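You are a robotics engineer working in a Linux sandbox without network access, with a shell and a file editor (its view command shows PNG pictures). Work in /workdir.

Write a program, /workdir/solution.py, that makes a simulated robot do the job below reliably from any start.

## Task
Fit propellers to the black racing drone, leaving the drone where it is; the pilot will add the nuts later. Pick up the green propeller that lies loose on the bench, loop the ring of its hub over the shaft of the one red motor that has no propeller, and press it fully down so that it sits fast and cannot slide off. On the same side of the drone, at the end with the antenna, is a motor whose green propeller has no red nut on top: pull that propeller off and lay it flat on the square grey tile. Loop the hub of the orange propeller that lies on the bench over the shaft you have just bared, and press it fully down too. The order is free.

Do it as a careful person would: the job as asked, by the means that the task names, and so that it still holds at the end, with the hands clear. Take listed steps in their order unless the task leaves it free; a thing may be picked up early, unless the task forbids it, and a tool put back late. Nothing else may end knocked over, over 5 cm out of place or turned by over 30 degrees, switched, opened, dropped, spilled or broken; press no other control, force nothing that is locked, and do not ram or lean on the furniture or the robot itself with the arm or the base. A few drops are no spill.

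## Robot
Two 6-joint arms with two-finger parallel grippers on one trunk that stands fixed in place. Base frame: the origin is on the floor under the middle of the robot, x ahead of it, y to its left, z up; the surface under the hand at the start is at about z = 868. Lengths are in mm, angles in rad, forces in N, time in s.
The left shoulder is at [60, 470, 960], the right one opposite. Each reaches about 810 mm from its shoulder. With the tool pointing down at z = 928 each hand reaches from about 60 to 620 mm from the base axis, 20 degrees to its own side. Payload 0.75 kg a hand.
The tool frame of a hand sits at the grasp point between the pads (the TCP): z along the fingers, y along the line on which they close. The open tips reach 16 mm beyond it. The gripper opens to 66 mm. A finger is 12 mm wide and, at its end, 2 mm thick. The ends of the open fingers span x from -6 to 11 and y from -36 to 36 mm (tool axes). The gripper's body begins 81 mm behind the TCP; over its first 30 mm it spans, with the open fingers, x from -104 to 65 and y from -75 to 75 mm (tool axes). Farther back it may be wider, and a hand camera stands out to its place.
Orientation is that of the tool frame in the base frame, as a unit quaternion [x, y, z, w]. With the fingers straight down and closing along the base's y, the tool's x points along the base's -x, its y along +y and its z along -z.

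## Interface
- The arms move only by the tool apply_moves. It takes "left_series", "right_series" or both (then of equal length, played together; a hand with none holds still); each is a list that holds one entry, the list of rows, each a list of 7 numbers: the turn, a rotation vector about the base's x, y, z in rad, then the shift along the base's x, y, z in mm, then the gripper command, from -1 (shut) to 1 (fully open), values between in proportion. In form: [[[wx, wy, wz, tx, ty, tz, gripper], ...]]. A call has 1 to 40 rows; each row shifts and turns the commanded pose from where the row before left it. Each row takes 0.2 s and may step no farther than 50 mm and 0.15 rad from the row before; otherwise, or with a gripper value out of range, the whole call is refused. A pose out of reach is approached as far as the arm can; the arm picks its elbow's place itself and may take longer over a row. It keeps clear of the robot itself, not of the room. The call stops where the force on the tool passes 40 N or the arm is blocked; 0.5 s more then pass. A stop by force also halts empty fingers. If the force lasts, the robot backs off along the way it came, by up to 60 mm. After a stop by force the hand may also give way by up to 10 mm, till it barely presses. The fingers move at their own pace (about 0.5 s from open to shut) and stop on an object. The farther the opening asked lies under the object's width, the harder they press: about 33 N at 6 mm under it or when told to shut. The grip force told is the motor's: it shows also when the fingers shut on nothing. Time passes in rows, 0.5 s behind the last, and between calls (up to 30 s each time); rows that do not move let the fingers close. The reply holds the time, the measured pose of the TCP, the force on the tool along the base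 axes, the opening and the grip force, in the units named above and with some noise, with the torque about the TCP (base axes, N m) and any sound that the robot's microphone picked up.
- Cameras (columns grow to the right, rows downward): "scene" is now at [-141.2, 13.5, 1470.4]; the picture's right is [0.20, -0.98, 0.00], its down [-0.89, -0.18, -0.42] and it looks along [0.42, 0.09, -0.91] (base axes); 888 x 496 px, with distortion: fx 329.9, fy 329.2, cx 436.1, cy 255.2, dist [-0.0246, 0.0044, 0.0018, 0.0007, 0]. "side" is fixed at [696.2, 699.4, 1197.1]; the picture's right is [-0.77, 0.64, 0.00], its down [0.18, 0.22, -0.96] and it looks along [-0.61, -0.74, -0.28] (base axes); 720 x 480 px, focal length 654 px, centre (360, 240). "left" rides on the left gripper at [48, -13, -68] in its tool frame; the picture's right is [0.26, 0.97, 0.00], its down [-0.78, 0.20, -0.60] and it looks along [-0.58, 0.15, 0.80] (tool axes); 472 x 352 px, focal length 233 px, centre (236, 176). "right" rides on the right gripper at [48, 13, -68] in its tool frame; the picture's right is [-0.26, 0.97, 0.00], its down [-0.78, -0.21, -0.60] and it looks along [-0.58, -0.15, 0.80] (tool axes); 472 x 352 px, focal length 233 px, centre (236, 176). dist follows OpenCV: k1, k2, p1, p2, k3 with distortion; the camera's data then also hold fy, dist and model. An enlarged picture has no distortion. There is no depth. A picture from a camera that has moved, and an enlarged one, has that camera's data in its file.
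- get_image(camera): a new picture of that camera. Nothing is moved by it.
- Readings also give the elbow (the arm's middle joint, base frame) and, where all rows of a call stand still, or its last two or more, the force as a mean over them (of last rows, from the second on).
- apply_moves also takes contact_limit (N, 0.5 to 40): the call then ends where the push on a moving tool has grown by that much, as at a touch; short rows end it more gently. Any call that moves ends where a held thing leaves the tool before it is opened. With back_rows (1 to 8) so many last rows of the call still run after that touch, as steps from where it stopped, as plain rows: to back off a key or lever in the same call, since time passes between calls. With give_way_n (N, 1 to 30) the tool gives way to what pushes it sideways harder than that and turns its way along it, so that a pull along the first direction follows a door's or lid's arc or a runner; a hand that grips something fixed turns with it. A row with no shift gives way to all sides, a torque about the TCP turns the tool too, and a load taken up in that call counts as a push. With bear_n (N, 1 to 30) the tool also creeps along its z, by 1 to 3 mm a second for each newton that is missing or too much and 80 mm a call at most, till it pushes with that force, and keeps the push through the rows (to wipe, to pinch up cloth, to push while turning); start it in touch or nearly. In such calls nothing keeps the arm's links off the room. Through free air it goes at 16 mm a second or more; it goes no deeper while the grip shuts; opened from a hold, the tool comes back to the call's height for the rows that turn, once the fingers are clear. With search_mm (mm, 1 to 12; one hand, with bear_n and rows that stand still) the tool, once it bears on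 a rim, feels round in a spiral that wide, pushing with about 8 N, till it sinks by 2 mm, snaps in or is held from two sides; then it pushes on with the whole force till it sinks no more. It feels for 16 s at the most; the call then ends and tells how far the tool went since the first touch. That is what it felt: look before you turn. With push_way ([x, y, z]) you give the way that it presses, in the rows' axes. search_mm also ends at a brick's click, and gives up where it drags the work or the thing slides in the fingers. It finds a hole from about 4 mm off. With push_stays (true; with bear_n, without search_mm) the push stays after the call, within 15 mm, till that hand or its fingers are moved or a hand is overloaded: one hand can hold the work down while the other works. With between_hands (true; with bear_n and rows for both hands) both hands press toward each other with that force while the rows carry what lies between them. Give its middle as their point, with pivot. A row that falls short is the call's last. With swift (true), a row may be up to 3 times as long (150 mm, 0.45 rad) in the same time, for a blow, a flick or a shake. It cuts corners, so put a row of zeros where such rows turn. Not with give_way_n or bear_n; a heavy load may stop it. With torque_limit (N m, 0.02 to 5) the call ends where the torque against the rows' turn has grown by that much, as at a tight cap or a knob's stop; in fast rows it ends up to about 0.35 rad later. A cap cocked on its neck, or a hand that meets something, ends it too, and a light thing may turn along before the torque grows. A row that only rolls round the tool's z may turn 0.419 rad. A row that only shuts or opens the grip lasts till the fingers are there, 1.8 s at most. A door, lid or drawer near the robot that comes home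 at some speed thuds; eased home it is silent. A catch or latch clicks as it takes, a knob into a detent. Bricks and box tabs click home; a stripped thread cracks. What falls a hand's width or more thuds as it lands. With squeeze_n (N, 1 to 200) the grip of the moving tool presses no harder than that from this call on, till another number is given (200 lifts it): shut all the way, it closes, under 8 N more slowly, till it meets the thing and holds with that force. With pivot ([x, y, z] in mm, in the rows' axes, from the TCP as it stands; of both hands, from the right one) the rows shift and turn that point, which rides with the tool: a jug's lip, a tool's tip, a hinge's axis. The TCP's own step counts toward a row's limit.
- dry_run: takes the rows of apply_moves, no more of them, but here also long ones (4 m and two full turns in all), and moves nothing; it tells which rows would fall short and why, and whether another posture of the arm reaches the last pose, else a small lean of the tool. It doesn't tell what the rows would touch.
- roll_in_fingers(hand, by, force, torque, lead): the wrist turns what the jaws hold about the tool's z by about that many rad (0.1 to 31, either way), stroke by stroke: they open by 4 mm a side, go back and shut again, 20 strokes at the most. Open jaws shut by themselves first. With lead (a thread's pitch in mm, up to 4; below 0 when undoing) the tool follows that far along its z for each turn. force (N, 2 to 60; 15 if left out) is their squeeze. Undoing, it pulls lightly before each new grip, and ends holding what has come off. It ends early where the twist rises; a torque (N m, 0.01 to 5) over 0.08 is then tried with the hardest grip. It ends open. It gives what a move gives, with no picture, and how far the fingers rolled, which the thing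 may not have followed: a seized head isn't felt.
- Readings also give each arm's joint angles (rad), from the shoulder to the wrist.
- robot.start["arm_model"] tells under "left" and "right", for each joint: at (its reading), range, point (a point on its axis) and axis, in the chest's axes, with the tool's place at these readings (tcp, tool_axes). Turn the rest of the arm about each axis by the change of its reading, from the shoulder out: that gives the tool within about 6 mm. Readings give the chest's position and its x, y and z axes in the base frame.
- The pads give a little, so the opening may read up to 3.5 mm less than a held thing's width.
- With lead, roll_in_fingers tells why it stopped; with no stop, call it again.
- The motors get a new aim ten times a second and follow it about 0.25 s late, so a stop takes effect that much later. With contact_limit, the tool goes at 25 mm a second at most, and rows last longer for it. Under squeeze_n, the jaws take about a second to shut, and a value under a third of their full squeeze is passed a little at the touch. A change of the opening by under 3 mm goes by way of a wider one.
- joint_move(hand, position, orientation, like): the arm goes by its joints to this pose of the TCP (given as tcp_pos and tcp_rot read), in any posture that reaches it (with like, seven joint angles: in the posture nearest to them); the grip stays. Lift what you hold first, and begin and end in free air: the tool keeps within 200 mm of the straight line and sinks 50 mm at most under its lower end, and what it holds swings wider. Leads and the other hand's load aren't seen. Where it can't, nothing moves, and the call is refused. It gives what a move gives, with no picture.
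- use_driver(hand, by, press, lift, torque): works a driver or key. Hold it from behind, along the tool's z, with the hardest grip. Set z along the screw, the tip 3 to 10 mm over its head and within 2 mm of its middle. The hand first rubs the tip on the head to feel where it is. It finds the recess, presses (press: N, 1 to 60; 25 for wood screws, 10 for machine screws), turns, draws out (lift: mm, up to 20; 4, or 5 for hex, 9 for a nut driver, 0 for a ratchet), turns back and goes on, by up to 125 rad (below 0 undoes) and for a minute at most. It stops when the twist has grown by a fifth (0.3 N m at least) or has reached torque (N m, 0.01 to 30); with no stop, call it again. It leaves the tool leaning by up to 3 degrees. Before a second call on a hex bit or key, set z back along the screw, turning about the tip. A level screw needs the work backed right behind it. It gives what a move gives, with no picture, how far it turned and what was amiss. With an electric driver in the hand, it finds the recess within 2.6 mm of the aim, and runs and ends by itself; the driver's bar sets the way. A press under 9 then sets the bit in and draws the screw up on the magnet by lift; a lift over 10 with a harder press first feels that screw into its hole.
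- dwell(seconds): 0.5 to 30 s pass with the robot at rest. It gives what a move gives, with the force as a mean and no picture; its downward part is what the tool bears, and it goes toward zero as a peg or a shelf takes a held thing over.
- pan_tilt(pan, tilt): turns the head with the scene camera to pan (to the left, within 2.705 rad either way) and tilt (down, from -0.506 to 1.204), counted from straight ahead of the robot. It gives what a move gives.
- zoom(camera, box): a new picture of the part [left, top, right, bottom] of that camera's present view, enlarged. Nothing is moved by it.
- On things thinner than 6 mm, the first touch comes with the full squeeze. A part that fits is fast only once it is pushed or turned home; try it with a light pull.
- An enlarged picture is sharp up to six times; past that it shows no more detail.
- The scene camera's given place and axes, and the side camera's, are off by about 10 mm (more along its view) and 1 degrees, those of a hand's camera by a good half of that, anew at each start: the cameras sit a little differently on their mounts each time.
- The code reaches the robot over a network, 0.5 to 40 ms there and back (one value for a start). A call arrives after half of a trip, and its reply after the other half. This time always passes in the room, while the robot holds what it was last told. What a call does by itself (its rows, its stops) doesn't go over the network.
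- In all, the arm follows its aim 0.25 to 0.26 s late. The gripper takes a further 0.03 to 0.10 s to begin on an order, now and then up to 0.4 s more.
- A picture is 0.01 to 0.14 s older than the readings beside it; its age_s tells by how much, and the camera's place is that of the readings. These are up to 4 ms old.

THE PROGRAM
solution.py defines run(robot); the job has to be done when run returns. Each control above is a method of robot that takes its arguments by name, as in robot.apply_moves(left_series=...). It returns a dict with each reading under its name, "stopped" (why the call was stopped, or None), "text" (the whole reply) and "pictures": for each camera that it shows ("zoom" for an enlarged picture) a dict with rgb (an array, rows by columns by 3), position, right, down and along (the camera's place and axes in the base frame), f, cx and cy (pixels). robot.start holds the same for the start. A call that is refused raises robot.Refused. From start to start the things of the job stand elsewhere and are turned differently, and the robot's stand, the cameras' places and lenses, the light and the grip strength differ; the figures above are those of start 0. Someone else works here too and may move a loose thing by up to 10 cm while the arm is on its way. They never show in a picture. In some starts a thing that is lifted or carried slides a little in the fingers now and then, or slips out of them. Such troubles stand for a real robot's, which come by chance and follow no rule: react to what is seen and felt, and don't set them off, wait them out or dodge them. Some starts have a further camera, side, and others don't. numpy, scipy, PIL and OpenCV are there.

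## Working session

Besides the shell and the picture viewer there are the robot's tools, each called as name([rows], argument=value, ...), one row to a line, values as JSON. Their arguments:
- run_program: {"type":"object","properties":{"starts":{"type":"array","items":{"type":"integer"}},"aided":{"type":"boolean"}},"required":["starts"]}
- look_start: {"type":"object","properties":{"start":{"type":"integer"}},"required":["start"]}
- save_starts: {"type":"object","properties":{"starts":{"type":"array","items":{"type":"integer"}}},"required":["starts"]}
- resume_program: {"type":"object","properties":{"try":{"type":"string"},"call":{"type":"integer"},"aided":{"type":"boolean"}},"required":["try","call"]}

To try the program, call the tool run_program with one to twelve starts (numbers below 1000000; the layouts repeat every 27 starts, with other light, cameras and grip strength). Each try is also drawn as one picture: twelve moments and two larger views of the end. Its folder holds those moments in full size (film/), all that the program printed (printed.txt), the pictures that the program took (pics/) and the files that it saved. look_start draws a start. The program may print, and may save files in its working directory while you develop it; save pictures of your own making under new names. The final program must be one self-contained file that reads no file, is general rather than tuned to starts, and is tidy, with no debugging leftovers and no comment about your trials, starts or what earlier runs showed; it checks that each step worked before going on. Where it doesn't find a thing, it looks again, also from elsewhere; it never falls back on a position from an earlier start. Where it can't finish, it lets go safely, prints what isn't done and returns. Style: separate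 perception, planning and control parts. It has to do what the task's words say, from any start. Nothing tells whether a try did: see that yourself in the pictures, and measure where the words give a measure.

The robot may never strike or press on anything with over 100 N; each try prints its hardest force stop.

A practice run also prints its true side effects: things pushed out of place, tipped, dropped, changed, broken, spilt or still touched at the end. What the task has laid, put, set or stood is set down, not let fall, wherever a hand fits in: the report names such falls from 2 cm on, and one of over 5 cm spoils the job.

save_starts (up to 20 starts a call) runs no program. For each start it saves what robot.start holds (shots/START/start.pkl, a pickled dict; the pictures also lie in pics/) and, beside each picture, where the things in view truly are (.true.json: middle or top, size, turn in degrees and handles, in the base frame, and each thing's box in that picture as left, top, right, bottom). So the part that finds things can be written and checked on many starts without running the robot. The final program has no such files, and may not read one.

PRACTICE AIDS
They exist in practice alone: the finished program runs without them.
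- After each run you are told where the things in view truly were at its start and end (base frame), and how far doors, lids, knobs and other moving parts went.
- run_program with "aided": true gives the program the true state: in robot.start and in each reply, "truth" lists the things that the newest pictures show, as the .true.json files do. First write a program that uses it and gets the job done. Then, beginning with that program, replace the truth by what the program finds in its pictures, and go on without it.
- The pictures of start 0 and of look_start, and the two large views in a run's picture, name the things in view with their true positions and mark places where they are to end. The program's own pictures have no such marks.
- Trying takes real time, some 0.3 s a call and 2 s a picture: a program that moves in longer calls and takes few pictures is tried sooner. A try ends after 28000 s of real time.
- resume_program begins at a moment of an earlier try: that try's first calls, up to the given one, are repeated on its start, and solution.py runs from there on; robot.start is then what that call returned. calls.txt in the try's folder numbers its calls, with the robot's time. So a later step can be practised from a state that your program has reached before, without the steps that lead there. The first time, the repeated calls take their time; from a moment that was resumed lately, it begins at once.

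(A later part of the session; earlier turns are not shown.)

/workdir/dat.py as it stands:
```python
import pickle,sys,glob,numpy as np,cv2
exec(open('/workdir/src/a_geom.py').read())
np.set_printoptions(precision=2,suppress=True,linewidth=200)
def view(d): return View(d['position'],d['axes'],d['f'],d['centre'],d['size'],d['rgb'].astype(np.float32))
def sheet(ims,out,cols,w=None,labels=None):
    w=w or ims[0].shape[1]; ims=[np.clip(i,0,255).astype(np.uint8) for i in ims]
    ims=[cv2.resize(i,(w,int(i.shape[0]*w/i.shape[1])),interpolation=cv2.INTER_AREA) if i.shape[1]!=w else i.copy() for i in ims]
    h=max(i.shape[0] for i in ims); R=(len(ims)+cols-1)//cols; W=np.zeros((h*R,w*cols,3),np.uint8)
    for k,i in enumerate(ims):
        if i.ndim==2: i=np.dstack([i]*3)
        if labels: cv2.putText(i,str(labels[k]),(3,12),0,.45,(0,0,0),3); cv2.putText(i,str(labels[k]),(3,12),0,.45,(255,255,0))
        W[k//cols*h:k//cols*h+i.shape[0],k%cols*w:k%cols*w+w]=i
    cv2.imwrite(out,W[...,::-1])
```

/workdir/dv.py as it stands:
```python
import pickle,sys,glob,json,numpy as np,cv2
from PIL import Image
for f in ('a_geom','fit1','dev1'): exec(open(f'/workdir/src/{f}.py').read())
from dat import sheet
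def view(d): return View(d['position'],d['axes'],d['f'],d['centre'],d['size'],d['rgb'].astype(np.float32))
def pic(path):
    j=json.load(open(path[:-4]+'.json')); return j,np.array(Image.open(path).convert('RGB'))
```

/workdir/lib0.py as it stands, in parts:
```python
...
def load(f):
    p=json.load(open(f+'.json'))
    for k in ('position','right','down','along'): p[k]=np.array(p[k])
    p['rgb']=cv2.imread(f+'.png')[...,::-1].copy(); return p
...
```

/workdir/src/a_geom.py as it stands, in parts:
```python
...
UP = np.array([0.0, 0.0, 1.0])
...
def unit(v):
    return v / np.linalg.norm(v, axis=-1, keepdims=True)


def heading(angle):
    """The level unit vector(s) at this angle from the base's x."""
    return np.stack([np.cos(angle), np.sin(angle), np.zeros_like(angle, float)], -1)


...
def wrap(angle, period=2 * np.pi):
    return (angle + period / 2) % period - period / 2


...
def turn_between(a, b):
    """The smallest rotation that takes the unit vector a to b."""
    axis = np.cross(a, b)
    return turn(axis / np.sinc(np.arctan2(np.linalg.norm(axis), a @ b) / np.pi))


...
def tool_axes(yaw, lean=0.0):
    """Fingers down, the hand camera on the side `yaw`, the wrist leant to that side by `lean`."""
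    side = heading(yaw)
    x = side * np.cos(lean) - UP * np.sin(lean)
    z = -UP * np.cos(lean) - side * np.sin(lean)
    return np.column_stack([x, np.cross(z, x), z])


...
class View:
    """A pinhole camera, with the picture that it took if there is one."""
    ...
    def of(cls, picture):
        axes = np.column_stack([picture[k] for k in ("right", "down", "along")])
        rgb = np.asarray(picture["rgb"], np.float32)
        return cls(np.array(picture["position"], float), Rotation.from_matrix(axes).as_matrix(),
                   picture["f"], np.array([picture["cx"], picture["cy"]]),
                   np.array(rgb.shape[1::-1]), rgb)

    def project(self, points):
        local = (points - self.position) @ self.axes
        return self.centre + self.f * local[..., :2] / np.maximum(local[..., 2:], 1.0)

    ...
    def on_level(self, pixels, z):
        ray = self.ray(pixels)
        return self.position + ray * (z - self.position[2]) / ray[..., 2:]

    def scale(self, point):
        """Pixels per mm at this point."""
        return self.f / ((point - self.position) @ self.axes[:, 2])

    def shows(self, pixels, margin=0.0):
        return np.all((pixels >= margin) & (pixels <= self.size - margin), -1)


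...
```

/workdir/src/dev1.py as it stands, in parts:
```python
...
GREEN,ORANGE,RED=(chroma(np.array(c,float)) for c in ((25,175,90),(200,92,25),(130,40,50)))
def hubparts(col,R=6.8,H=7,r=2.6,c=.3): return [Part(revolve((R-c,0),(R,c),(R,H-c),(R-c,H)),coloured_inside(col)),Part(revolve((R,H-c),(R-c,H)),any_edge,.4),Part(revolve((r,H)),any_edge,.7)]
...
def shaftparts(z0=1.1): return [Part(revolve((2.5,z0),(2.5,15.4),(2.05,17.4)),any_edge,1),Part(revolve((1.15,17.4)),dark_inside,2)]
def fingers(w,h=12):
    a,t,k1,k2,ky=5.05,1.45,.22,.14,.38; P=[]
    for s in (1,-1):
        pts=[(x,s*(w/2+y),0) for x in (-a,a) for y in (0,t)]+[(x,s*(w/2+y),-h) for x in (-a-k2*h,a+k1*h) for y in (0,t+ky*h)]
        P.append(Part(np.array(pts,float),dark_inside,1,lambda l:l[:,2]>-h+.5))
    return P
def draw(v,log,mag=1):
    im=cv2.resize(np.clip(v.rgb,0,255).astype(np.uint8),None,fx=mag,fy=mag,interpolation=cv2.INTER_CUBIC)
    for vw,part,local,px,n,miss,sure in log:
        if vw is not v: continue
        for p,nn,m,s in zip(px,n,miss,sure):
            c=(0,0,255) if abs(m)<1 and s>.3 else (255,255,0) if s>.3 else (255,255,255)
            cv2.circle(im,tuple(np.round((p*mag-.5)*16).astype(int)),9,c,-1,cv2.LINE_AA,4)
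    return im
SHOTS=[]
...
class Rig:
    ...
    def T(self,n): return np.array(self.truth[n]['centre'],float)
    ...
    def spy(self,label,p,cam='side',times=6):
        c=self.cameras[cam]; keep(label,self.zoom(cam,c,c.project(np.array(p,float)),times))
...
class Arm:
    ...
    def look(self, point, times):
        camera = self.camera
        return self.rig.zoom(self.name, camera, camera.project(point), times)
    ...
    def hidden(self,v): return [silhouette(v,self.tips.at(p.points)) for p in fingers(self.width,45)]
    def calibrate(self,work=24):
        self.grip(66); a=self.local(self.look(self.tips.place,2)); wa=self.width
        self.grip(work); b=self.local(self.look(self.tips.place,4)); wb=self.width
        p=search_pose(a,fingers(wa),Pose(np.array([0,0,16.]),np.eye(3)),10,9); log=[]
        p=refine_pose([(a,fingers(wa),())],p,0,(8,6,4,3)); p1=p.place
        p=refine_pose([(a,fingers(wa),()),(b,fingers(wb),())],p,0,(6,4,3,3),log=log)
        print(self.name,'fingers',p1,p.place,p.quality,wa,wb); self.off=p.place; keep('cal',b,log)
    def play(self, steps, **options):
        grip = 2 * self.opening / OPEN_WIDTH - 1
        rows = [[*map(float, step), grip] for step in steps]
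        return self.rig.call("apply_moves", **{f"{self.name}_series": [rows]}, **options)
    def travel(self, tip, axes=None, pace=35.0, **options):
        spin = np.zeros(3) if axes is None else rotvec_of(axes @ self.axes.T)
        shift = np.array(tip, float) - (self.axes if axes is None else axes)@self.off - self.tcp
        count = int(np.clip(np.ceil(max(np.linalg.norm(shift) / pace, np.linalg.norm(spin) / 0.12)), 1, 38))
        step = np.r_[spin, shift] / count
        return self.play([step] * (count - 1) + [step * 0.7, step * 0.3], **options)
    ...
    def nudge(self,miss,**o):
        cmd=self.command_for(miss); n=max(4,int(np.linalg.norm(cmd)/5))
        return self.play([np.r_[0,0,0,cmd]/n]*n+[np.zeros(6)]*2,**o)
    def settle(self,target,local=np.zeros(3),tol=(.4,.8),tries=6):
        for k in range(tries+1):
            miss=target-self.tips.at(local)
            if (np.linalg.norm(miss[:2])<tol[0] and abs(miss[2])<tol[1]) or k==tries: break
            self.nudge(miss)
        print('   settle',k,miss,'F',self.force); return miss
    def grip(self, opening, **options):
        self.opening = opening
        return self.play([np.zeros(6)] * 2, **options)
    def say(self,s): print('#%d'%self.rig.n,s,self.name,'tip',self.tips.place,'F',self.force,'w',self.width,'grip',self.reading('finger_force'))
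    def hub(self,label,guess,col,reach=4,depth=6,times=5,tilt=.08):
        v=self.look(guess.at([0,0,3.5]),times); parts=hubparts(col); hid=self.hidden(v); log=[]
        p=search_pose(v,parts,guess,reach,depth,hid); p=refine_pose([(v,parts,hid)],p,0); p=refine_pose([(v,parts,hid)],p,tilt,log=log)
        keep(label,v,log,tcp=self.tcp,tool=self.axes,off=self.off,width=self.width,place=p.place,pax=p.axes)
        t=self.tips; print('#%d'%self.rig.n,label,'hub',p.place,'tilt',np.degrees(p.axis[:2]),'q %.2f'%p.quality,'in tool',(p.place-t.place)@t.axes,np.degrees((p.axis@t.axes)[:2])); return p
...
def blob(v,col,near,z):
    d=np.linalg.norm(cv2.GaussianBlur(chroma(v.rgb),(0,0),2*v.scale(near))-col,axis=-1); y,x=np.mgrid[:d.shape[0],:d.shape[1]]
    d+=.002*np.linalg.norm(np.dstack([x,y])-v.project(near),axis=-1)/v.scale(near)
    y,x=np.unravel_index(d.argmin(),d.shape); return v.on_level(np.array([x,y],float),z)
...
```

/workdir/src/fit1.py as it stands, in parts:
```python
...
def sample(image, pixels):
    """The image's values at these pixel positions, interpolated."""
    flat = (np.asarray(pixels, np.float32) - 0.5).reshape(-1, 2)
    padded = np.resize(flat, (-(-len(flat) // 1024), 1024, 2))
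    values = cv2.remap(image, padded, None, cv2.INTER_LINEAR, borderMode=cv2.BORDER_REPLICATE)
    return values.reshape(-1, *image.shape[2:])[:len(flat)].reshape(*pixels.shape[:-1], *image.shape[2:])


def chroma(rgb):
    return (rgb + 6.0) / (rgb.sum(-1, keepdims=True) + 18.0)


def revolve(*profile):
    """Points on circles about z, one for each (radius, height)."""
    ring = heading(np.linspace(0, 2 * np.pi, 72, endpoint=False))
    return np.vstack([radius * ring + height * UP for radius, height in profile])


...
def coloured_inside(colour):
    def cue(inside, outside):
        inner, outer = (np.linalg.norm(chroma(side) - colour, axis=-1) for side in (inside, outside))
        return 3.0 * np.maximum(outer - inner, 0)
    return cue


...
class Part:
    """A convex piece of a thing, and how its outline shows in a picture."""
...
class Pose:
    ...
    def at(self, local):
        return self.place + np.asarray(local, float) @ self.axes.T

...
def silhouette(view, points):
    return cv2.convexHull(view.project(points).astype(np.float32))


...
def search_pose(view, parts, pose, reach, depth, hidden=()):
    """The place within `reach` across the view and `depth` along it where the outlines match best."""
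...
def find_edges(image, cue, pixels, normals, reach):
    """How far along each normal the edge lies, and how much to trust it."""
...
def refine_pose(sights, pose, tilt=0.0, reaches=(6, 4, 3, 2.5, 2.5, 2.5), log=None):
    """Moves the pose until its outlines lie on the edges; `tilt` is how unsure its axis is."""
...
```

```bash
cd /workdir && python3 - <<'E'
s=open('src/dev1.py').read()
i=s.index('def fingers'); j=s.index('def draw')
s=s[:i]+'''def fingers(w,h=12):
    a,t,k1,k2,ki,ko=5.05,1.5,.195,.39,.09,.46
    return [Part(np.array([(x,s*(w/2+y),0) for x in (-a,a) for y in (0,t)]+[(x,s*(w/2+y),-h) for x in (-a-k2*h,a+k1*h) for y in (ki*h,t+ko*h)],float),dark_inside,1,lambda l:l[:,2]>-h+.5) for s in (1,-1)]
'''+s[j:]
s=s.replace("np.eye(3)),10,9); log=[]","np.eye(3)),13,15); log=[]\n        p=search_pose(a,fingers(wa),p,3,3)")
s=s.replace("""        p=refine_pose([(a,fingers(wa),()),(b,""","""        p=search_pose(b,fingers(wb),p,1.5,0)
        p=refine_pose([(a,fingers(wa),()),(b,""")
s=s.replace("    def hub(self,","""    def rel(self,p): t=self.tips; return Pose((p.place-t.place)@t.axes,t.axes.T@p.axes)
    def abs(self,p): t=self.tips; return Pose(t.at(p.place),t.axes@p.axes)
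    def hub(self,""")
open('src/dev1.py','w').write(s)
E
cat > src/exp2.py <<'E'
def job(rig):
    L,R=rig.left,rig.right
    L.travel([330,300,1120]); 
    green=rig.T('front left propeller')-[1.7,12.9,5]
    yaw=np.radians(240); A=tool_axes(yaw)
    R.travel([*R.tips.place[:2],1090]); R.travel(green+[0,0,200],A); R.travel(green+[0,0,55],A); R.calibrate(16.5)
    v=R.look(green,2); h=R.hub('far',Pose(blob(v,GREEN,green,872)-[0,0,4],np.eye(3)),GREEN,4,25,4)
    A=turn_between(UP,h.axis)@A; home=h
    R.travel(h.at([0,0,22]),A,pace=10); h=R.hub('near',h,GREEN)
    loc=np.array([1,0,0.])
    R.settle(h.at([0,0,10]),loc); h=R.hub('nearer',h,GREEN)
    R.nudge(h.at([0,0,3])-R.tips.at(loc)); R.say('down'); h=R.hub('down',h,GREEN)
    R.nudge(-3*UP); R.say('down'); h=R.hub('down2',h,GREEN)
    R.grip(0,squeeze_n=5); R.say('shut'); h=R.hub('shut',h,GREEN,tilt=.2); rel=R.rel(h)
    R.nudge(10*UP); R.say('up'); h=R.hub('up',R.abs(rel),GREEN,tilt=.2)
    for f in (10,16,24,40):
        R.grip(0,squeeze_n=f); R.say('sq%d'%f); h=R.hub('sq%d'%f,h,GREEN,tilt=.2)
    R.nudge(-8*UP); R.grip(17); R.nudge(30*UP)
    # rear
    rear=rig.T('rear left motor')+[0,0,8]; yaw=np.radians(300); A=turn_between(UP,home.axis)@tool_axes(yaw)
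    R.travel(R.tips.place+60*UP); R.travel(rear+[0,0,75],A)
    v=R.look(rear,2); h=R.hub('rfar',Pose(blob(v,GREEN,rear,901)-[0,0,4],np.eye(3)),GREEN,4,25,4)
    R.travel(h.at([0,0,25]),turn_between(UP,h.axis)@tool_axes(yaw),pace=10); h=R.hub('rnear',h,GREEN)
    R.settle(h.at([0,0,10]),loc); h=R.hub('rnearer',h,GREEN)
    R.nudge(h.at([0,0,2])-R.tips.at(loc)); R.say('down'); h=R.hub('rdown',h,GREEN)
    R.grip(0,squeeze_n=15); R.say('shut'); h=R.hub('rshut',h,GREEN,tilt=.2); rel=R.rel(h)
    rig.spy('side',rear)
    for k in range(5):
        R.nudge(4*UP); R.say('pull'); h=R.hub('pull',R.abs(rel),GREEN,tilt=.2); print({n:rig.truth[n]['centre'] for n in ('rear left motor','rear left propeller','racing drone')})
    rig.spy('side',rear)
    R.nudge(-20*UP); R.grip(18); R.nudge(40*UP)
E
cat src/a_geom.py src/fit1.py src/dev1.py src/exp2.py > solution.py
```

```text
(no output)
```

run_program(starts=[0], aided=true)

```text
start 0: the program ran to its end; ended at 79 s after 67 calls; force stops 0; side effects: none; picture: runs/012_start0/film.png
truly, at the start (base frame, mm): front left motor middle [183.0, 89.0, 889.0], turned to -0.0 degrees (shut 0.0, open 360.0); rear left propeller middle [310.0, -25.0, 901.0], turned -90.0 degrees; fireproof tile middle [299.0, 375.0, 871.0], turned -90.0 degrees; rear left motor middle [298.0, -30.0, 889.0], turned to -0.0 degrees (shut 0.0, open 360.0); drone antenna middle [404.0, 41.0, 940.0], turned -135.0 degrees; racing drone middle [321.0, 99.0, 887.0], turned -135.0 degrees; drone battery socket middle [396.0, 11.0, 889.0], turned to -0.0 degrees (shut 0.0, open 25.0); front right propeller nut middle [357.0, 244.0, 905.0], turned -85.0 degrees; front right propeller middle [350.0, 255.0, 899.0], turned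 -85.0 degrees; rear right propeller nut middle [448.0, 112.0, 908.0], turned -90.0 degrees; front right motor middle [345.0, 239.0, 890.0], turned to -0.0 degrees (shut 0.0, open 360.0); rear right propeller middle [447.0, 98.0, 901.0], turned -90.0 degrees; front left propeller middle [305.0, -172.0, 873.0], turned -30.0 degrees; rear right motor middle [448.0, 112.0, 889.0], turned to -0.0 degrees (shut 0.0, open 360.0); anticlockwise spare propeller middle [339.0, -285.0, 873.0], turned -90.0 degrees; plywood strip middle [452.0, -133.0, 877.0], turned -117.0 degrees
truly, at the end (base frame, mm): front left motor middle [184.0, 87.0, 889.0], turned to -0.0 degrees (shut 0.0, open 360.0); rear left propeller middle [312.0, -24.0, 903.0], turned -83.0 degrees; fireproof tile middle [299.0, 375.0, 871.0], turned -90.0 degrees; rear left motor middle [301.0, -30.0, 889.0], turned to 14.2 degrees (shut 0.0, open 360.0); drone battery socket middle [398.0, 12.0, 889.0], turned to -0.1 degrees (shut 0.0, open 25.0); drone antenna middle [406.0, 42.0, 940.0], turned -134.0 degrees; racing drone middle [322.0, 99.0, 887.0], turned -134.0 degrees; front left propeller middle [307.0, -170.0, 873.0], turned -29.0 degrees; rear right propeller nut middle [449.0, 114.0, 908.0], turned -89.0 degrees; plywood strip middle [452.0, -133.0, 877.0], turned -117.0 degrees; rear right propeller middle [447.0, 100.0, 901.0], turned -89.0 degrees; rear right motor middle [449.0, 114.0, 889.0], turned to -0.0 degrees (shut 0.0, open 360.0); front right propeller nut middle [356.0, 245.0, 905.0], turned -85.0 degrees; front right propeller middle [348.0, 256.0, 899.0], turned -85.0 degrees; front right motor middle [344.0, 240.0, 890.0], turned to -0.0 degrees (shut 0.0, open 360.0); tape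 wad middle [485.0, 152.0, 871.0], turned -90.0 degrees
truly, parts that move: front left motor turns from 0 (shut) to 360 (open) degrees: -0 at the start, -0 to -0 on the way, -0 at the end; rear left motor turns from 0 (shut) to 360 (open) degrees: -0 at the start, -4.9 to 14.3 on the way, 14.2 at the end; drone battery socket turns from 0 (shut) to 25 (open) degrees: -0 at the start, -0.1 to -0 on the way, -0.1 at the end; front right motor turns from 0 (shut) to 360 (open) degrees: -0 at the start, -0 to -0 on the way, -0 at the end; rear right motor turns from 0 (shut) to 360 (open) degrees: -0 at the start, -0 to -0 on the way, -0 at the end
8] [0.74 0.19]
#34 sq40 right tip [ 304.22 -177.11  895.54] F [0.  1.3 0.2] w 0.0 grip 9.6
#35 sq40 hub [ 304.53 -179.66  879.37] tilt [0.28 0.29] q 0.75 in tool [ 1.75 -1.59 16.2 ] [0.67 0.13]
#42 rfar hub [305.28 -26.43 908.46] tilt [-0.66 -0.61] q 0.71 in tool [ 3.69 -8.31 75.36] [-1.46  1.44]
#44 rnear hub [304.61 -25.65 909.59] tilt [-0.71 -0.09] q 0.65 in tool [ 0.67  0.2  28.35] [-0.98  0.14]
   settle 3 [0.21 0.31 0.68] F [ -5.9 -12.8  -1.9]
#48 rnearer hub [304.74 -25.37 909.97] tilt [-0.36 -0.04] q 0.61 in tool [ 0.78 -0.67  8.94] [-0.68  0.11]
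#49 down right tip [304.51 -23.17 917.16] F [ 0.8  2.1 11. ] w 17.1 grip 0.0
#50 rdown hub [304.62 -25.28 909.83] tilt [-0.15 -0.06] q 0.58 in tool [1.96 1.06 7.29] [-0.68 -0.52]
#51 shut right tip [303.62 -22.82 915.58] F [ 5.  12.3 14.3] w 12.6 grip 13.1
#52 rshut hub [305.99 -25.09 910.1 ] tilt [-0.3  -0.13] q 0.51 in tool [ 3.23 -0.79  5.45] [-0.87 -0.66]
  #54 heard: pop
#54 pull right tip [303.3  -23.16 916.75] F [ -9.6 -16.8  -2.9] w 12.3 grip 13.2
#55 pull hub [306.15 -25.44 910.92] tilt [-0.92 -0.44] q 0.53 in tool [ 3.47 -1.23  5.8 ] [-0.69  0.43]
{'rear left motor': [300.0, -30.0, 889.0], 'rear left propeller': [312.0, -26.0, 903.0], 'racing drone': [322.0, 99.0, 887.0]}
#56 pull right tip [303.4  -23.49 920.94] F [ -8.2 -15.4  -3.2] w 12.3 grip 13.2
#57 pull hub [305.98 -25.43 914.93] tilt [-0.62 -0.31] q 0.60 in tool [ 3.03 -1.18  6.01] [-0.43  0.24]
{'rear left motor': [300.0, -30.0, 889.0], 'rear left propeller': [312.0, -26.0, 907.0], 'racing drone': [322.0, 99.0, 887.0]}
#58 pull right tip [303.88 -22.89 925.02] F [ -8.4 -14.8  -2.8] w 12.3 grip 12.4
#59 pull hub [306.54 -24.95 919.32] tilt [-1.19  1.36] q 0.70 in tool [ 3.16 -1.21  5.69] [-2.2   0.04]
{'rear left motor': [300.0, -30.0, 889.0], 'rear left propeller': [312.0, -26.0, 911.0], 'racing drone': [322.0, 99.0, 887.0]}
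#60 pull right tip [304.09 -22.41 929.33] F [ -8.  -13.9  -3.9] w 12.3 grip 13.3
#61 pull hub [306.61 -25.17 923.54] tilt [-0.94  1.49] q 0.69 in tool [ 3.69 -0.73  5.78] [-2.03 -0.2 ]
{'rear left motor': [300.0, -30.0, 889.0], 'rear left propeller': [312.0, -26.0, 915.0], 'racing drone': [322.0, 99.0, 887.0]}
#62 pull right tip [303.67 -23.34 932.2 ] F [ -6.1 -12.   -4. ] w 12.3 grip 13.6
#63 pull hub [306.6  -25.91 926.27] tilt [-0.86  1.72] q 0.67 in tool [ 3.72 -1.21  5.93] [-2.02 -0.08]
{'rear left motor': [300.0, -30.0, 889.0], 'rear left propeller': [312.0, -26.0, 918.0], 'racing drone': [322.0, 99.0, 887.0]}
```

```bash
cd /workdir && head -32 runs/012_start0/printed.txt
```

```text
right fingers [ 3.15 -6.41  5.87] [ 2.81 -6.22  5.79] 0.6077533113258379 66.1 16.8
#10 far hub [ 302.14 -181.87  878.43] tilt [0.36 0.42] q 0.88 in tool [-6.8   7.79 67.06] [-2.57 -0.48]
#12 near hub [ 302.39 -181.04  879.21] tilt [0.38 0.28] q 0.74 in tool [-1.95  1.32 20.81] [ 0.27 -0.04]
   settle 6 [-0.18 -0.41  0.24] F [0.7 0.1 0.9]
#19 nearer hub [ 302.38 -180.81  879.28] tilt [0.39 0.39] q 0.74 in tool [1.19 0.09 9.69] [ 0.33 -0.04]
#20 down right tip [ 302.96 -179.16  886.52] F [ 3.6  2.9 16.5] w 16.8 grip 0.1
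#21 down hub [ 302.5  -180.41  879.29] tilt [0.23 0.5 ] q 0.71 in tool [ 1.27 -0.23  7.25] [-0.2   0.12]
#22 down right tip [ 303.28 -178.65  886.73] F [ 0.7 -0.6 18.5] w 16.8 grip 0.4
#23 down2 hub [ 302.91 -179.86  879.37] tilt [0.12 0.52] q 0.72 in tool [ 1.21 -0.27  7.36] [-0.35  0.11]
#24 shut right tip [ 303.5  -176.7   886.59] F [-0.9 -0.3 15.7] w 14.3 grip 4.8
#25 shut hub [ 304.24 -178.53  879.29] tilt [0.02 0.49] q 0.67 in tool [ 1.25 -1.56  7.3 ] [-0.75  0.31]
#26 up right tip [ 304.02 -177.11  895.54] F [0.7 2.3 2. ] w 0.0 grip 9.5
#27 up hub [ 304.6  -179.62  879.43] tilt [0.26 0.28] q 0.77 in tool [ 1.59 -1.81 16.14] [0.7  0.13]
#28 sq10 right tip [ 304.12 -177.11  895.54] F [0.2 2.2 1.2] w 0.0 grip 10.2
#29 sq10 hub [ 304.56 -179.6   879.33] tilt [0.22 0.33] q 0.75 in tool [ 1.64 -1.68 16.24] [0.67 0.19]
#30 sq16 right tip [ 304.12 -177.11  895.54] F [0.1 1.3 0.6] w 0.0 grip 10.4
#31 sq16 hub [ 304.51 -179.59  879.36] tilt [0.26 0.3 ] q 0.75 in tool [ 1.65 -1.63 16.21] [0.68 0.14]
#32 sq24 right tip [ 304.22 -177.11  895.54] F [0.3 2.  1.6] w 0.0 grip 10.0
#33 sq24 hub [ 304.57 -179.58  879.39] tilt [0.19 0.27] q 0.75 in tool [ 1.66 -1.59 16.18] [0.74 0.19]
#34 sq40 right tip [ 304.22 -177.11  895.54] F [0.  1.3 0.2] w 0.0 grip 9.6
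#35 sq40 hub [ 304.53 -179.66  879.37] tilt [0.28 0.29] q 0.75 in tool [ 1.75 -1.59 16.2 ] [0.67 0.13]
#42 rfar hub [305.28 -26.43 908.46] tilt [-0.66 -0.61] q 0.71 in tool [ 3.69 -8.31 75.36] [-1.46  1.44]
#44 rnear hub [304.61 -25.65 909.59] tilt [-0.71 -0.09] q 0.65 in tool [ 0.67  0.2  28.35] [-0.98  0.14]
   settle 3 [0.21 0.31 0.68] F [ -5.9 -12.8  -1.9]
#48 rnearer hub [304.74 -25.37 909.97] tilt [-0.36 -0.04] q 0.61 in tool [ 0.78 -0.67  8.94] [-0.68  0.11]
#49 down right tip [304.51 -23.17 917.16] F [ 0.8  2.1 11. ] w 17.1 grip 0.0
#50 rdown hub [304.62 -25.28 909.83] tilt [-0.15 -0.06] q 0.58 in tool [1.96 1.06 7.29] [-0.68 -0.52]
#51 shut right tip [303.62 -22.82 915.58] F [ 5.  12.3 14.3] w 12.6 grip 13.1
#52 rshut hub [305.99 -25.09 910.1 ] tilt [-0.3  -0.13] q 0.51 in tool [ 3.23 -0.79  5.45] [-0.87 -0.66]
  #54 heard: pop
#54 pull right tip [303.3  -23.16 916.75] F [ -9.6 -16.8  -2.9] w 12.3 grip 13.2
#55 pull hub [306.15 -25.44 910.92] tilt [-0.92 -0.44] q 0.53 in tool [ 3.47 -1.23  5.8 ] [-0.69  0.43]
```

View /workdir/runs/012_start0/sheet0.jpg

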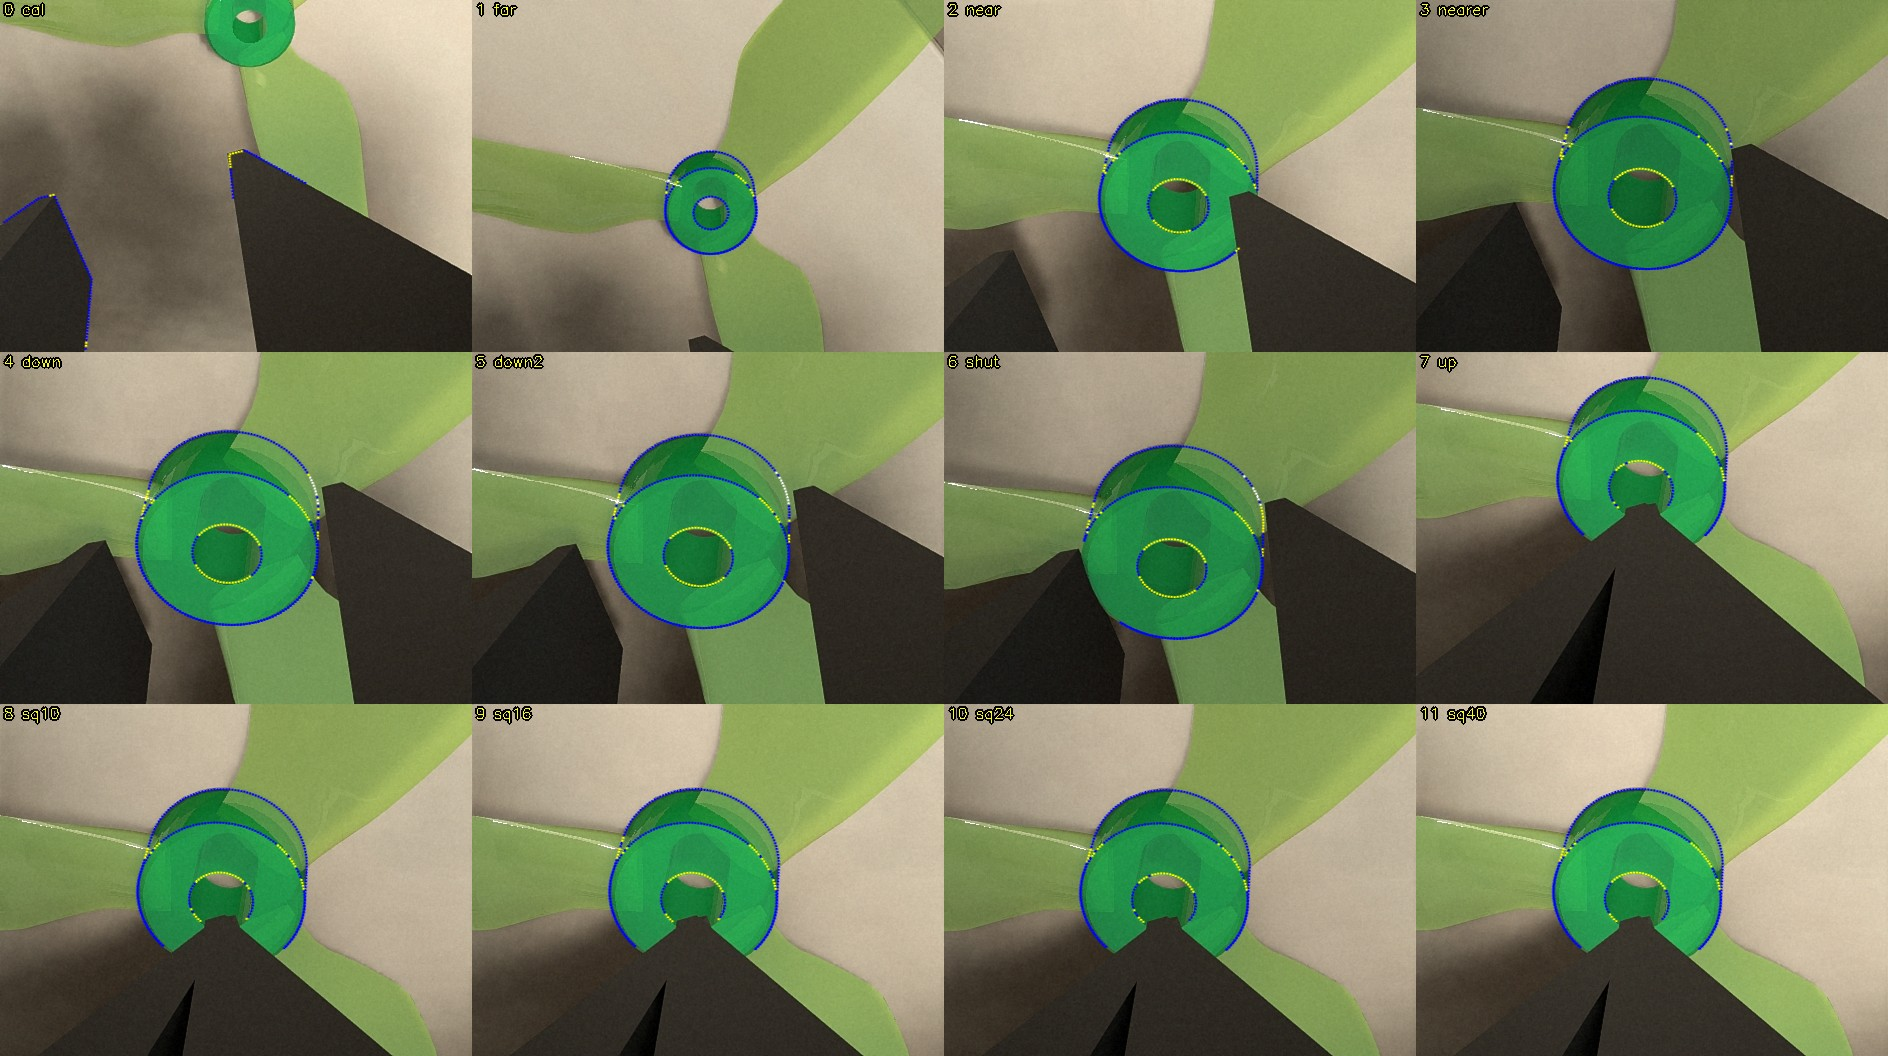

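View /workdir/runs/012_start0/sheet1.jpg

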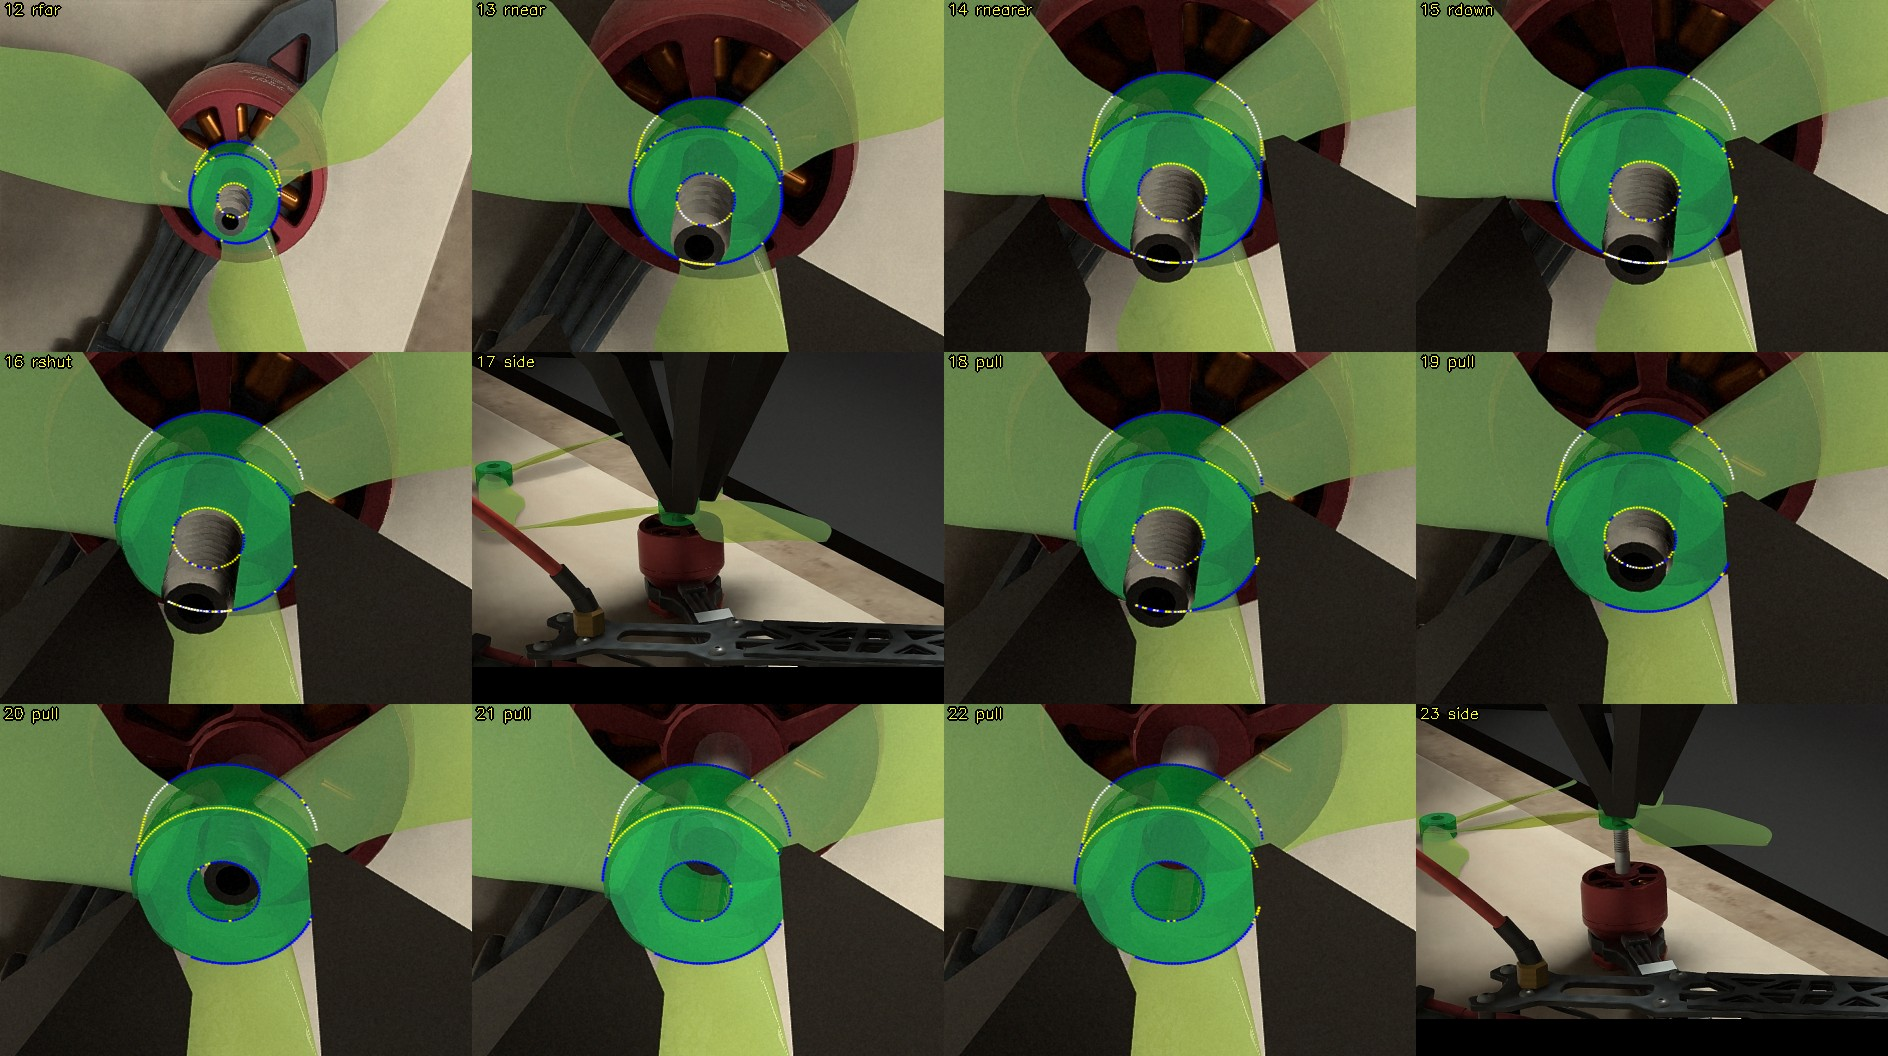

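```bash
cd /workdir && cat > t4.py <<'E'
from dv import *
d=pickle.load(open('runs/010_start0/data.pkl','rb')); S=[]
for k,n in enumerate(('1_far','2_near','3_nearer','7_after','8_near','9_nearer')):
    e=d[n]; v=view(e); t=Pose(e['tcp']+e['tool']@e['off'],e['tool']); hid=[silhouette(v,t.at(p.points*[1.3,1,1]+[0,0,1])) for p in fingers(e['width']-2,45)]
    p=refine_pose([(v,hubparts(GREEN),hid)],Pose(e['place'],turn_between(UP,unit(np.r_[.023,.017,1]))),0)
    hid.append(silhouette(v,p.at(revolve((7,0),(7,7))))); S.append((v,p,hid,int(k>2)))
j,im=pic('runs/010_start0/pics/007_zoom.png'); j['rgb']=im; v=View.of(j); p=refine_pose([(v,hubparts(GREEN),())],S[0][1],0); S.append((v,p,[silhouette(v,p.at(revolve((7,0),(7,7))))],0))
d=pickle.load(open('runs/007_start1/data.pkl','rb')); v=view(d['green_far']); p=Pose(v.on_level(np.array([278,180.]),878),np.eye(3)); p=search_pose(v,hubparts(GREEN),p,3,25); p=refine_pose([(v,hubparts(GREEN),())],p,0); p=refine_pose([(v,hubparts(GREEN),())],p,.1)
for n in ('green_tips','green_wide'):
    v=view(d[n]); S.append((v,p,[silhouette(v,p.at(revolve((7,0),(7,7))))],2))
kn=np.array([5.5,9,13,17,21,28,36,44,52,58,61.]); rs=np.arange(6,61,.4); N=len(kn)
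x=np.r_[np.interp(kn,[20,40,61],[3.6,2.6,-3]),np.interp(kn,[6,16,30,61],[4.8,7.5,8.4,6]),np.interp(kn,[6,16,22,36,61],[-4.8,-10,-12.6,-12,-10]),np.interp(kn,[6,16,28,61],[3,.4,.2,4]),np.radians([60,60,60])]
def curves(x,p,j,sg=-1):
    out=[]
    for b in range(3):
        a=x[4*N+j]+b*2*np.pi/3; u=heading(a); w=np.cross(UP,u)*sg
        for e in range(2):
            out.append(p.at(rs[:,None]*u+np.interp(rs,kn,x[2*e*N:(2*e+1)*N])[:,None]*w+np.interp(rs,kn,x[(2*e+1)*N:(2*e+2)*N])[:,None]*UP))
    return out
BL=chroma(np.array([150,180,70.]))
for reach in (14,10,8,6,4,4,3):
    D=[]
    for v,p,hid,j in S:
        im=cv2.GaussianBlur(v.rgb,(0,0),.8); C=[v.project(c) for c in curves(x,p,j)]
        for k,px in enumerate(C):
            t=unit(np.gradient(px,axis=0)); n=t[:,::-1]*[1,-1]; n*=np.sign(((px-C[k^1])*n).sum(1))[:,None]
            m,s=find_edges(im,coloured_inside(BL),px,n,reach); good=v.shows(px,4)
            for h in hid: good&=[cv2.pointPolygonTest(h,tuple(q),True)<-4 for q in px.tolist()]
            D.append((px+m[:,None]*n,n,s*good))
    def res(x):
        C=[v.project(c) for v,p,_,j in S for c in curves(x,p,j)]
        return np.r_[np.concatenate([((c-P)*n).sum(1)*s for c,(P,n,s) in zip(C,D)]),np.diff(x[:4*N].reshape(4,N),2).ravel()*.5,(x[1]-x[4])*30]
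    x=optimize.least_squares(res,x,loss='soft_l1',f_scale=.3*reach).x
r=res(x); print(np.median(abs(r[r!=0]))); print(kn); print(x[:4*N].reshape(4,N),np.degrees(x[4*N:]))
ims=[]
for v,p,hid,j in S[-4:]:
    im=v.rgb.astype(np.uint8).copy()
    for k,c in enumerate(curves(x,p,j)): cv2.polylines(im,[((v.project(c)-.5)*16).astype(np.int32)],False,(255,0,0) if k%2==0 else (0,0,255),1,cv2.LINE_AA,4)
    ims.append(im)
sheet(ims,'v/a.png',2)
E
python3 t4.py
```

```text
0.25384593956323187
[ 5.5  9.  13.  17.  21.  28.  36.  44.  52.  58.  61. ]
[[  3.54   3.6    3.68   3.58   3.61   3.36   2.78   2.12   0.87  -0.79  -2.85]
 [  4.78   5.3    6.75   7.8    7.99   8.48   8.4    8.31   8.21   8.09   7.74]
 [ -4.65  -5.78  -8.71 -11.57 -12.56 -12.7  -11.56 -10.91 -10.7  -11.07 -11.38]
 [  3.15   2.26   0.79   0.12  -0.08   0.37   2.2    3.69   4.58   5.31   5.96]] [59.98 59.68 63.01]
```

View /workdir/v/a.png

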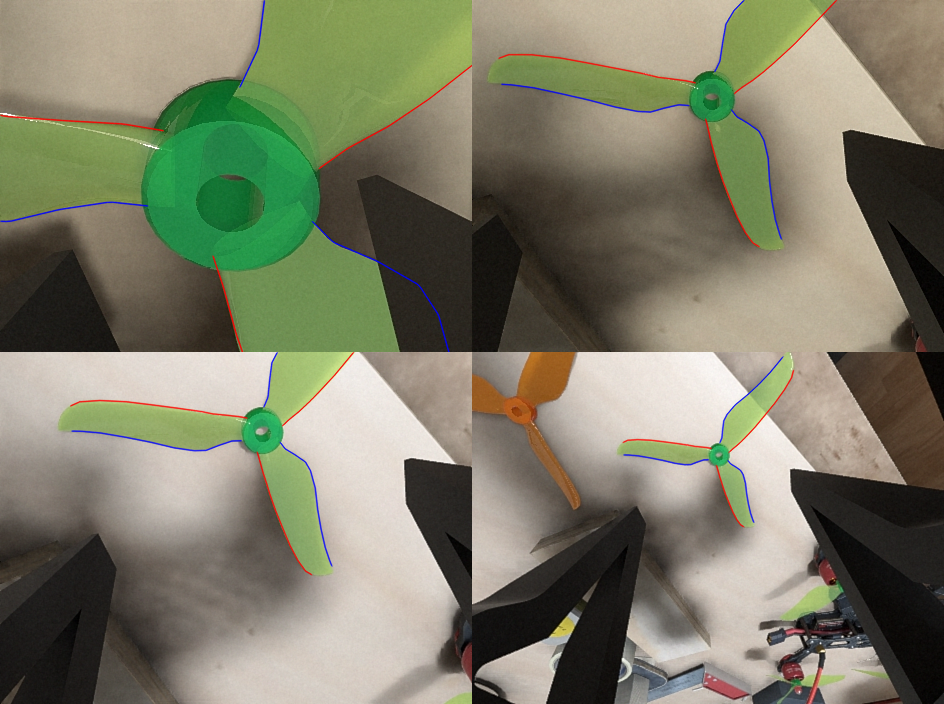

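```bash
cd /workdir && cat >> src/dev1.py <<'E'
BLADE=np.array([[5.5,3.5,4.8,-4.7,3.1],[9,3.6,5.3,-5.8,2.3],[13,3.6,6.7,-8.7,.8],[17,3.6,7.8,-11.6,.1],[21,3.6,8,-12.6,0],[28,3.4,8.4,-12.7,.4],[36,2.8,8.4,-11.6,2.2],[44,2.1,8.3,-10.9,3.7],[52,.9,8.2,-10.7,4.6],[58,-.8,8.1,-11,5.3],[62,-4,7.7,-11.4,6]])
GBLADE,OBLADE=chroma(np.array([150,180,70.])),chroma(np.array([175,105,25.]))
def blade_points(u,across,hand):
    a,b,c,d=(np.interp(u,BLADE[:,0],BLADE[:,k]) for k in range(1,5)); s=across(a-c)
    return np.stack([u+0*s,hand*(c+(a-c)*s),d+(b-d)*s],-1)
def blade_angle(v,p,col,hid=()):
    u=np.arange(10,58,1.5); like=-np.linalg.norm(chroma(cv2.GaussianBlur(v.rgb,(0,0),.5*v.scale(p.place)))-col,axis=-1); like=like.astype(np.float32)
    ok=np.ones(like.shape,np.float32)
    for h in hid: cv2.fillConvexPoly(ok,h.astype(np.int32),0)
    ang=np.radians(np.arange(0,360,.5)); Rm=Rotation.from_rotvec(ang[:,None]*UP).as_matrix(); best=[]
    for hand in (1,-1):
        P=[np.vstack([blade_points(u,lambda c:1+k/c,hand),blade_points(u,lambda c:-k/c,hand)]) for k in (-1.2,1.2)]
        px=[v.project(p.at(np.einsum('aij,nj->ani',Rm,q))) for q in P]
        g=v.shows(px[0])*v.shows(px[1])*sample(ok,px[0])*sample(ok,px[1])
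        s=(np.tanh((sample(like,px[0])-sample(like,px[1]))/.05)*g).sum(1).reshape(3,-1).sum(0)/(g.sum(1).reshape(3,-1).sum(0)+10)
        s=ndimage.gaussian_filter1d(s,2,mode='wrap'); best.append((s.max(),ang[s.argmax()],hand))
    print('   blades',[(round(s,2),round(np.degrees(a),1),h) for s,a,h in best]); return max(best)[1:]
def lastview(): d=SHOTS[-1][2]; return View(d['position'],d['axes'],d['f'],d['centre'],d['size'],d['rgb'].astype(np.float32))
E
sed -i 's/keep(label,v,log,tcp=self.tcp,tool=self.axes,off=self.off,width=self.width,place=p.place,pax=p.axes)/keep(label,v,log,tcp=self.tcp,tool=self.axes,off=self.off,width=self.width,place=p.place,pax=p.axes)/' src/dev1.py
cat > src/exp2.py <<'E'
def job(rig):
    L,R=rig.left,rig.right
    L.travel([330,300,1120]); 
    green=rig.T('front left propeller')-[1.7,12.9,5]
    yaw=np.radians(240); A=tool_axes(yaw)
    R.travel([*R.tips.place[:2],1090]); R.travel(green+[0,0,200],A); R.travel(green+[0,0,55],A); R.calibrate(17.5)
    h=Pose(green,np.eye(3))
    for name,e,dl,z,lean,side,sq in (('edge',5.6,0,2.5,0,1,5),('e4.3',4.3,8,3,0,1,5),('e3.5',3.5,14,3,0,1,5),('lean-20',1.5,15,3,-20,1,5),('lean+20',-1.5,15,3,20,-1,5)):
        print('=====',name)
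        v=R.look(h.place,2); h=R.hub('far',Pose(blob(v,GREEN,h.place,h.place[2]+4)-[0,0,4],np.eye(3)),GREEN,4,25,4); SHOTS.pop(); a,hand=blade_angle(v,h,GBLADE,R.hidden(v))
        yaw=np.radians(235); yaw+=wrap(a+(np.pi/3 if side>0 else 0)+hand*np.radians(dl)-yaw,2*np.pi/3)
        A=turn_between(UP,h.axis)@tool_axes(yaw,np.radians(lean)); loc=np.array([e,0,0.])
        R.travel(h.at([0,0,40])-A@loc,A,pace=10); R.travel(h.at([0,0,22])-A@loc,A,pace=10); h=R.hub('near',h,GREEN); SHOTS.pop()
        R.settle(h.at([0,0,12]),loc,tries=3); h=R.hub('nearer',h,GREEN); SHOTS.pop()
        R.settle(h.at([0,0,9]),loc,tries=3)
        R.nudge(h.at([0,0,z])-R.tips.at(loc)); R.say('down'); h=R.hub(name+' down',h,GREEN)
        R.grip(0,squeeze_n=sq); R.say('shut'); h=R.hub('shut',h,GREEN,tilt=.2); rel=R.rel(h)
        R.nudge(15*UP); R.say('up'); g=R.hub('up',R.abs(rel),GREEN,tilt=.2)
        R.play([[0,0,0,20,0,10],[0,0,0,-20,0,-10]]*3+[[0]*6]*20); R.say('shaken'); g=R.hub('shaken',R.abs(rel),GREEN,tilt=.2)
        R.settle(h.place,rel.place,tries=2); R.grip(17.5); R.nudge(15*UP); R.travel(h.at([0,0,55]))
E
cat src/a_geom.py src/fit1.py src/dev1.py src/exp2.py > solution.py
```

```text
(no output)
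```

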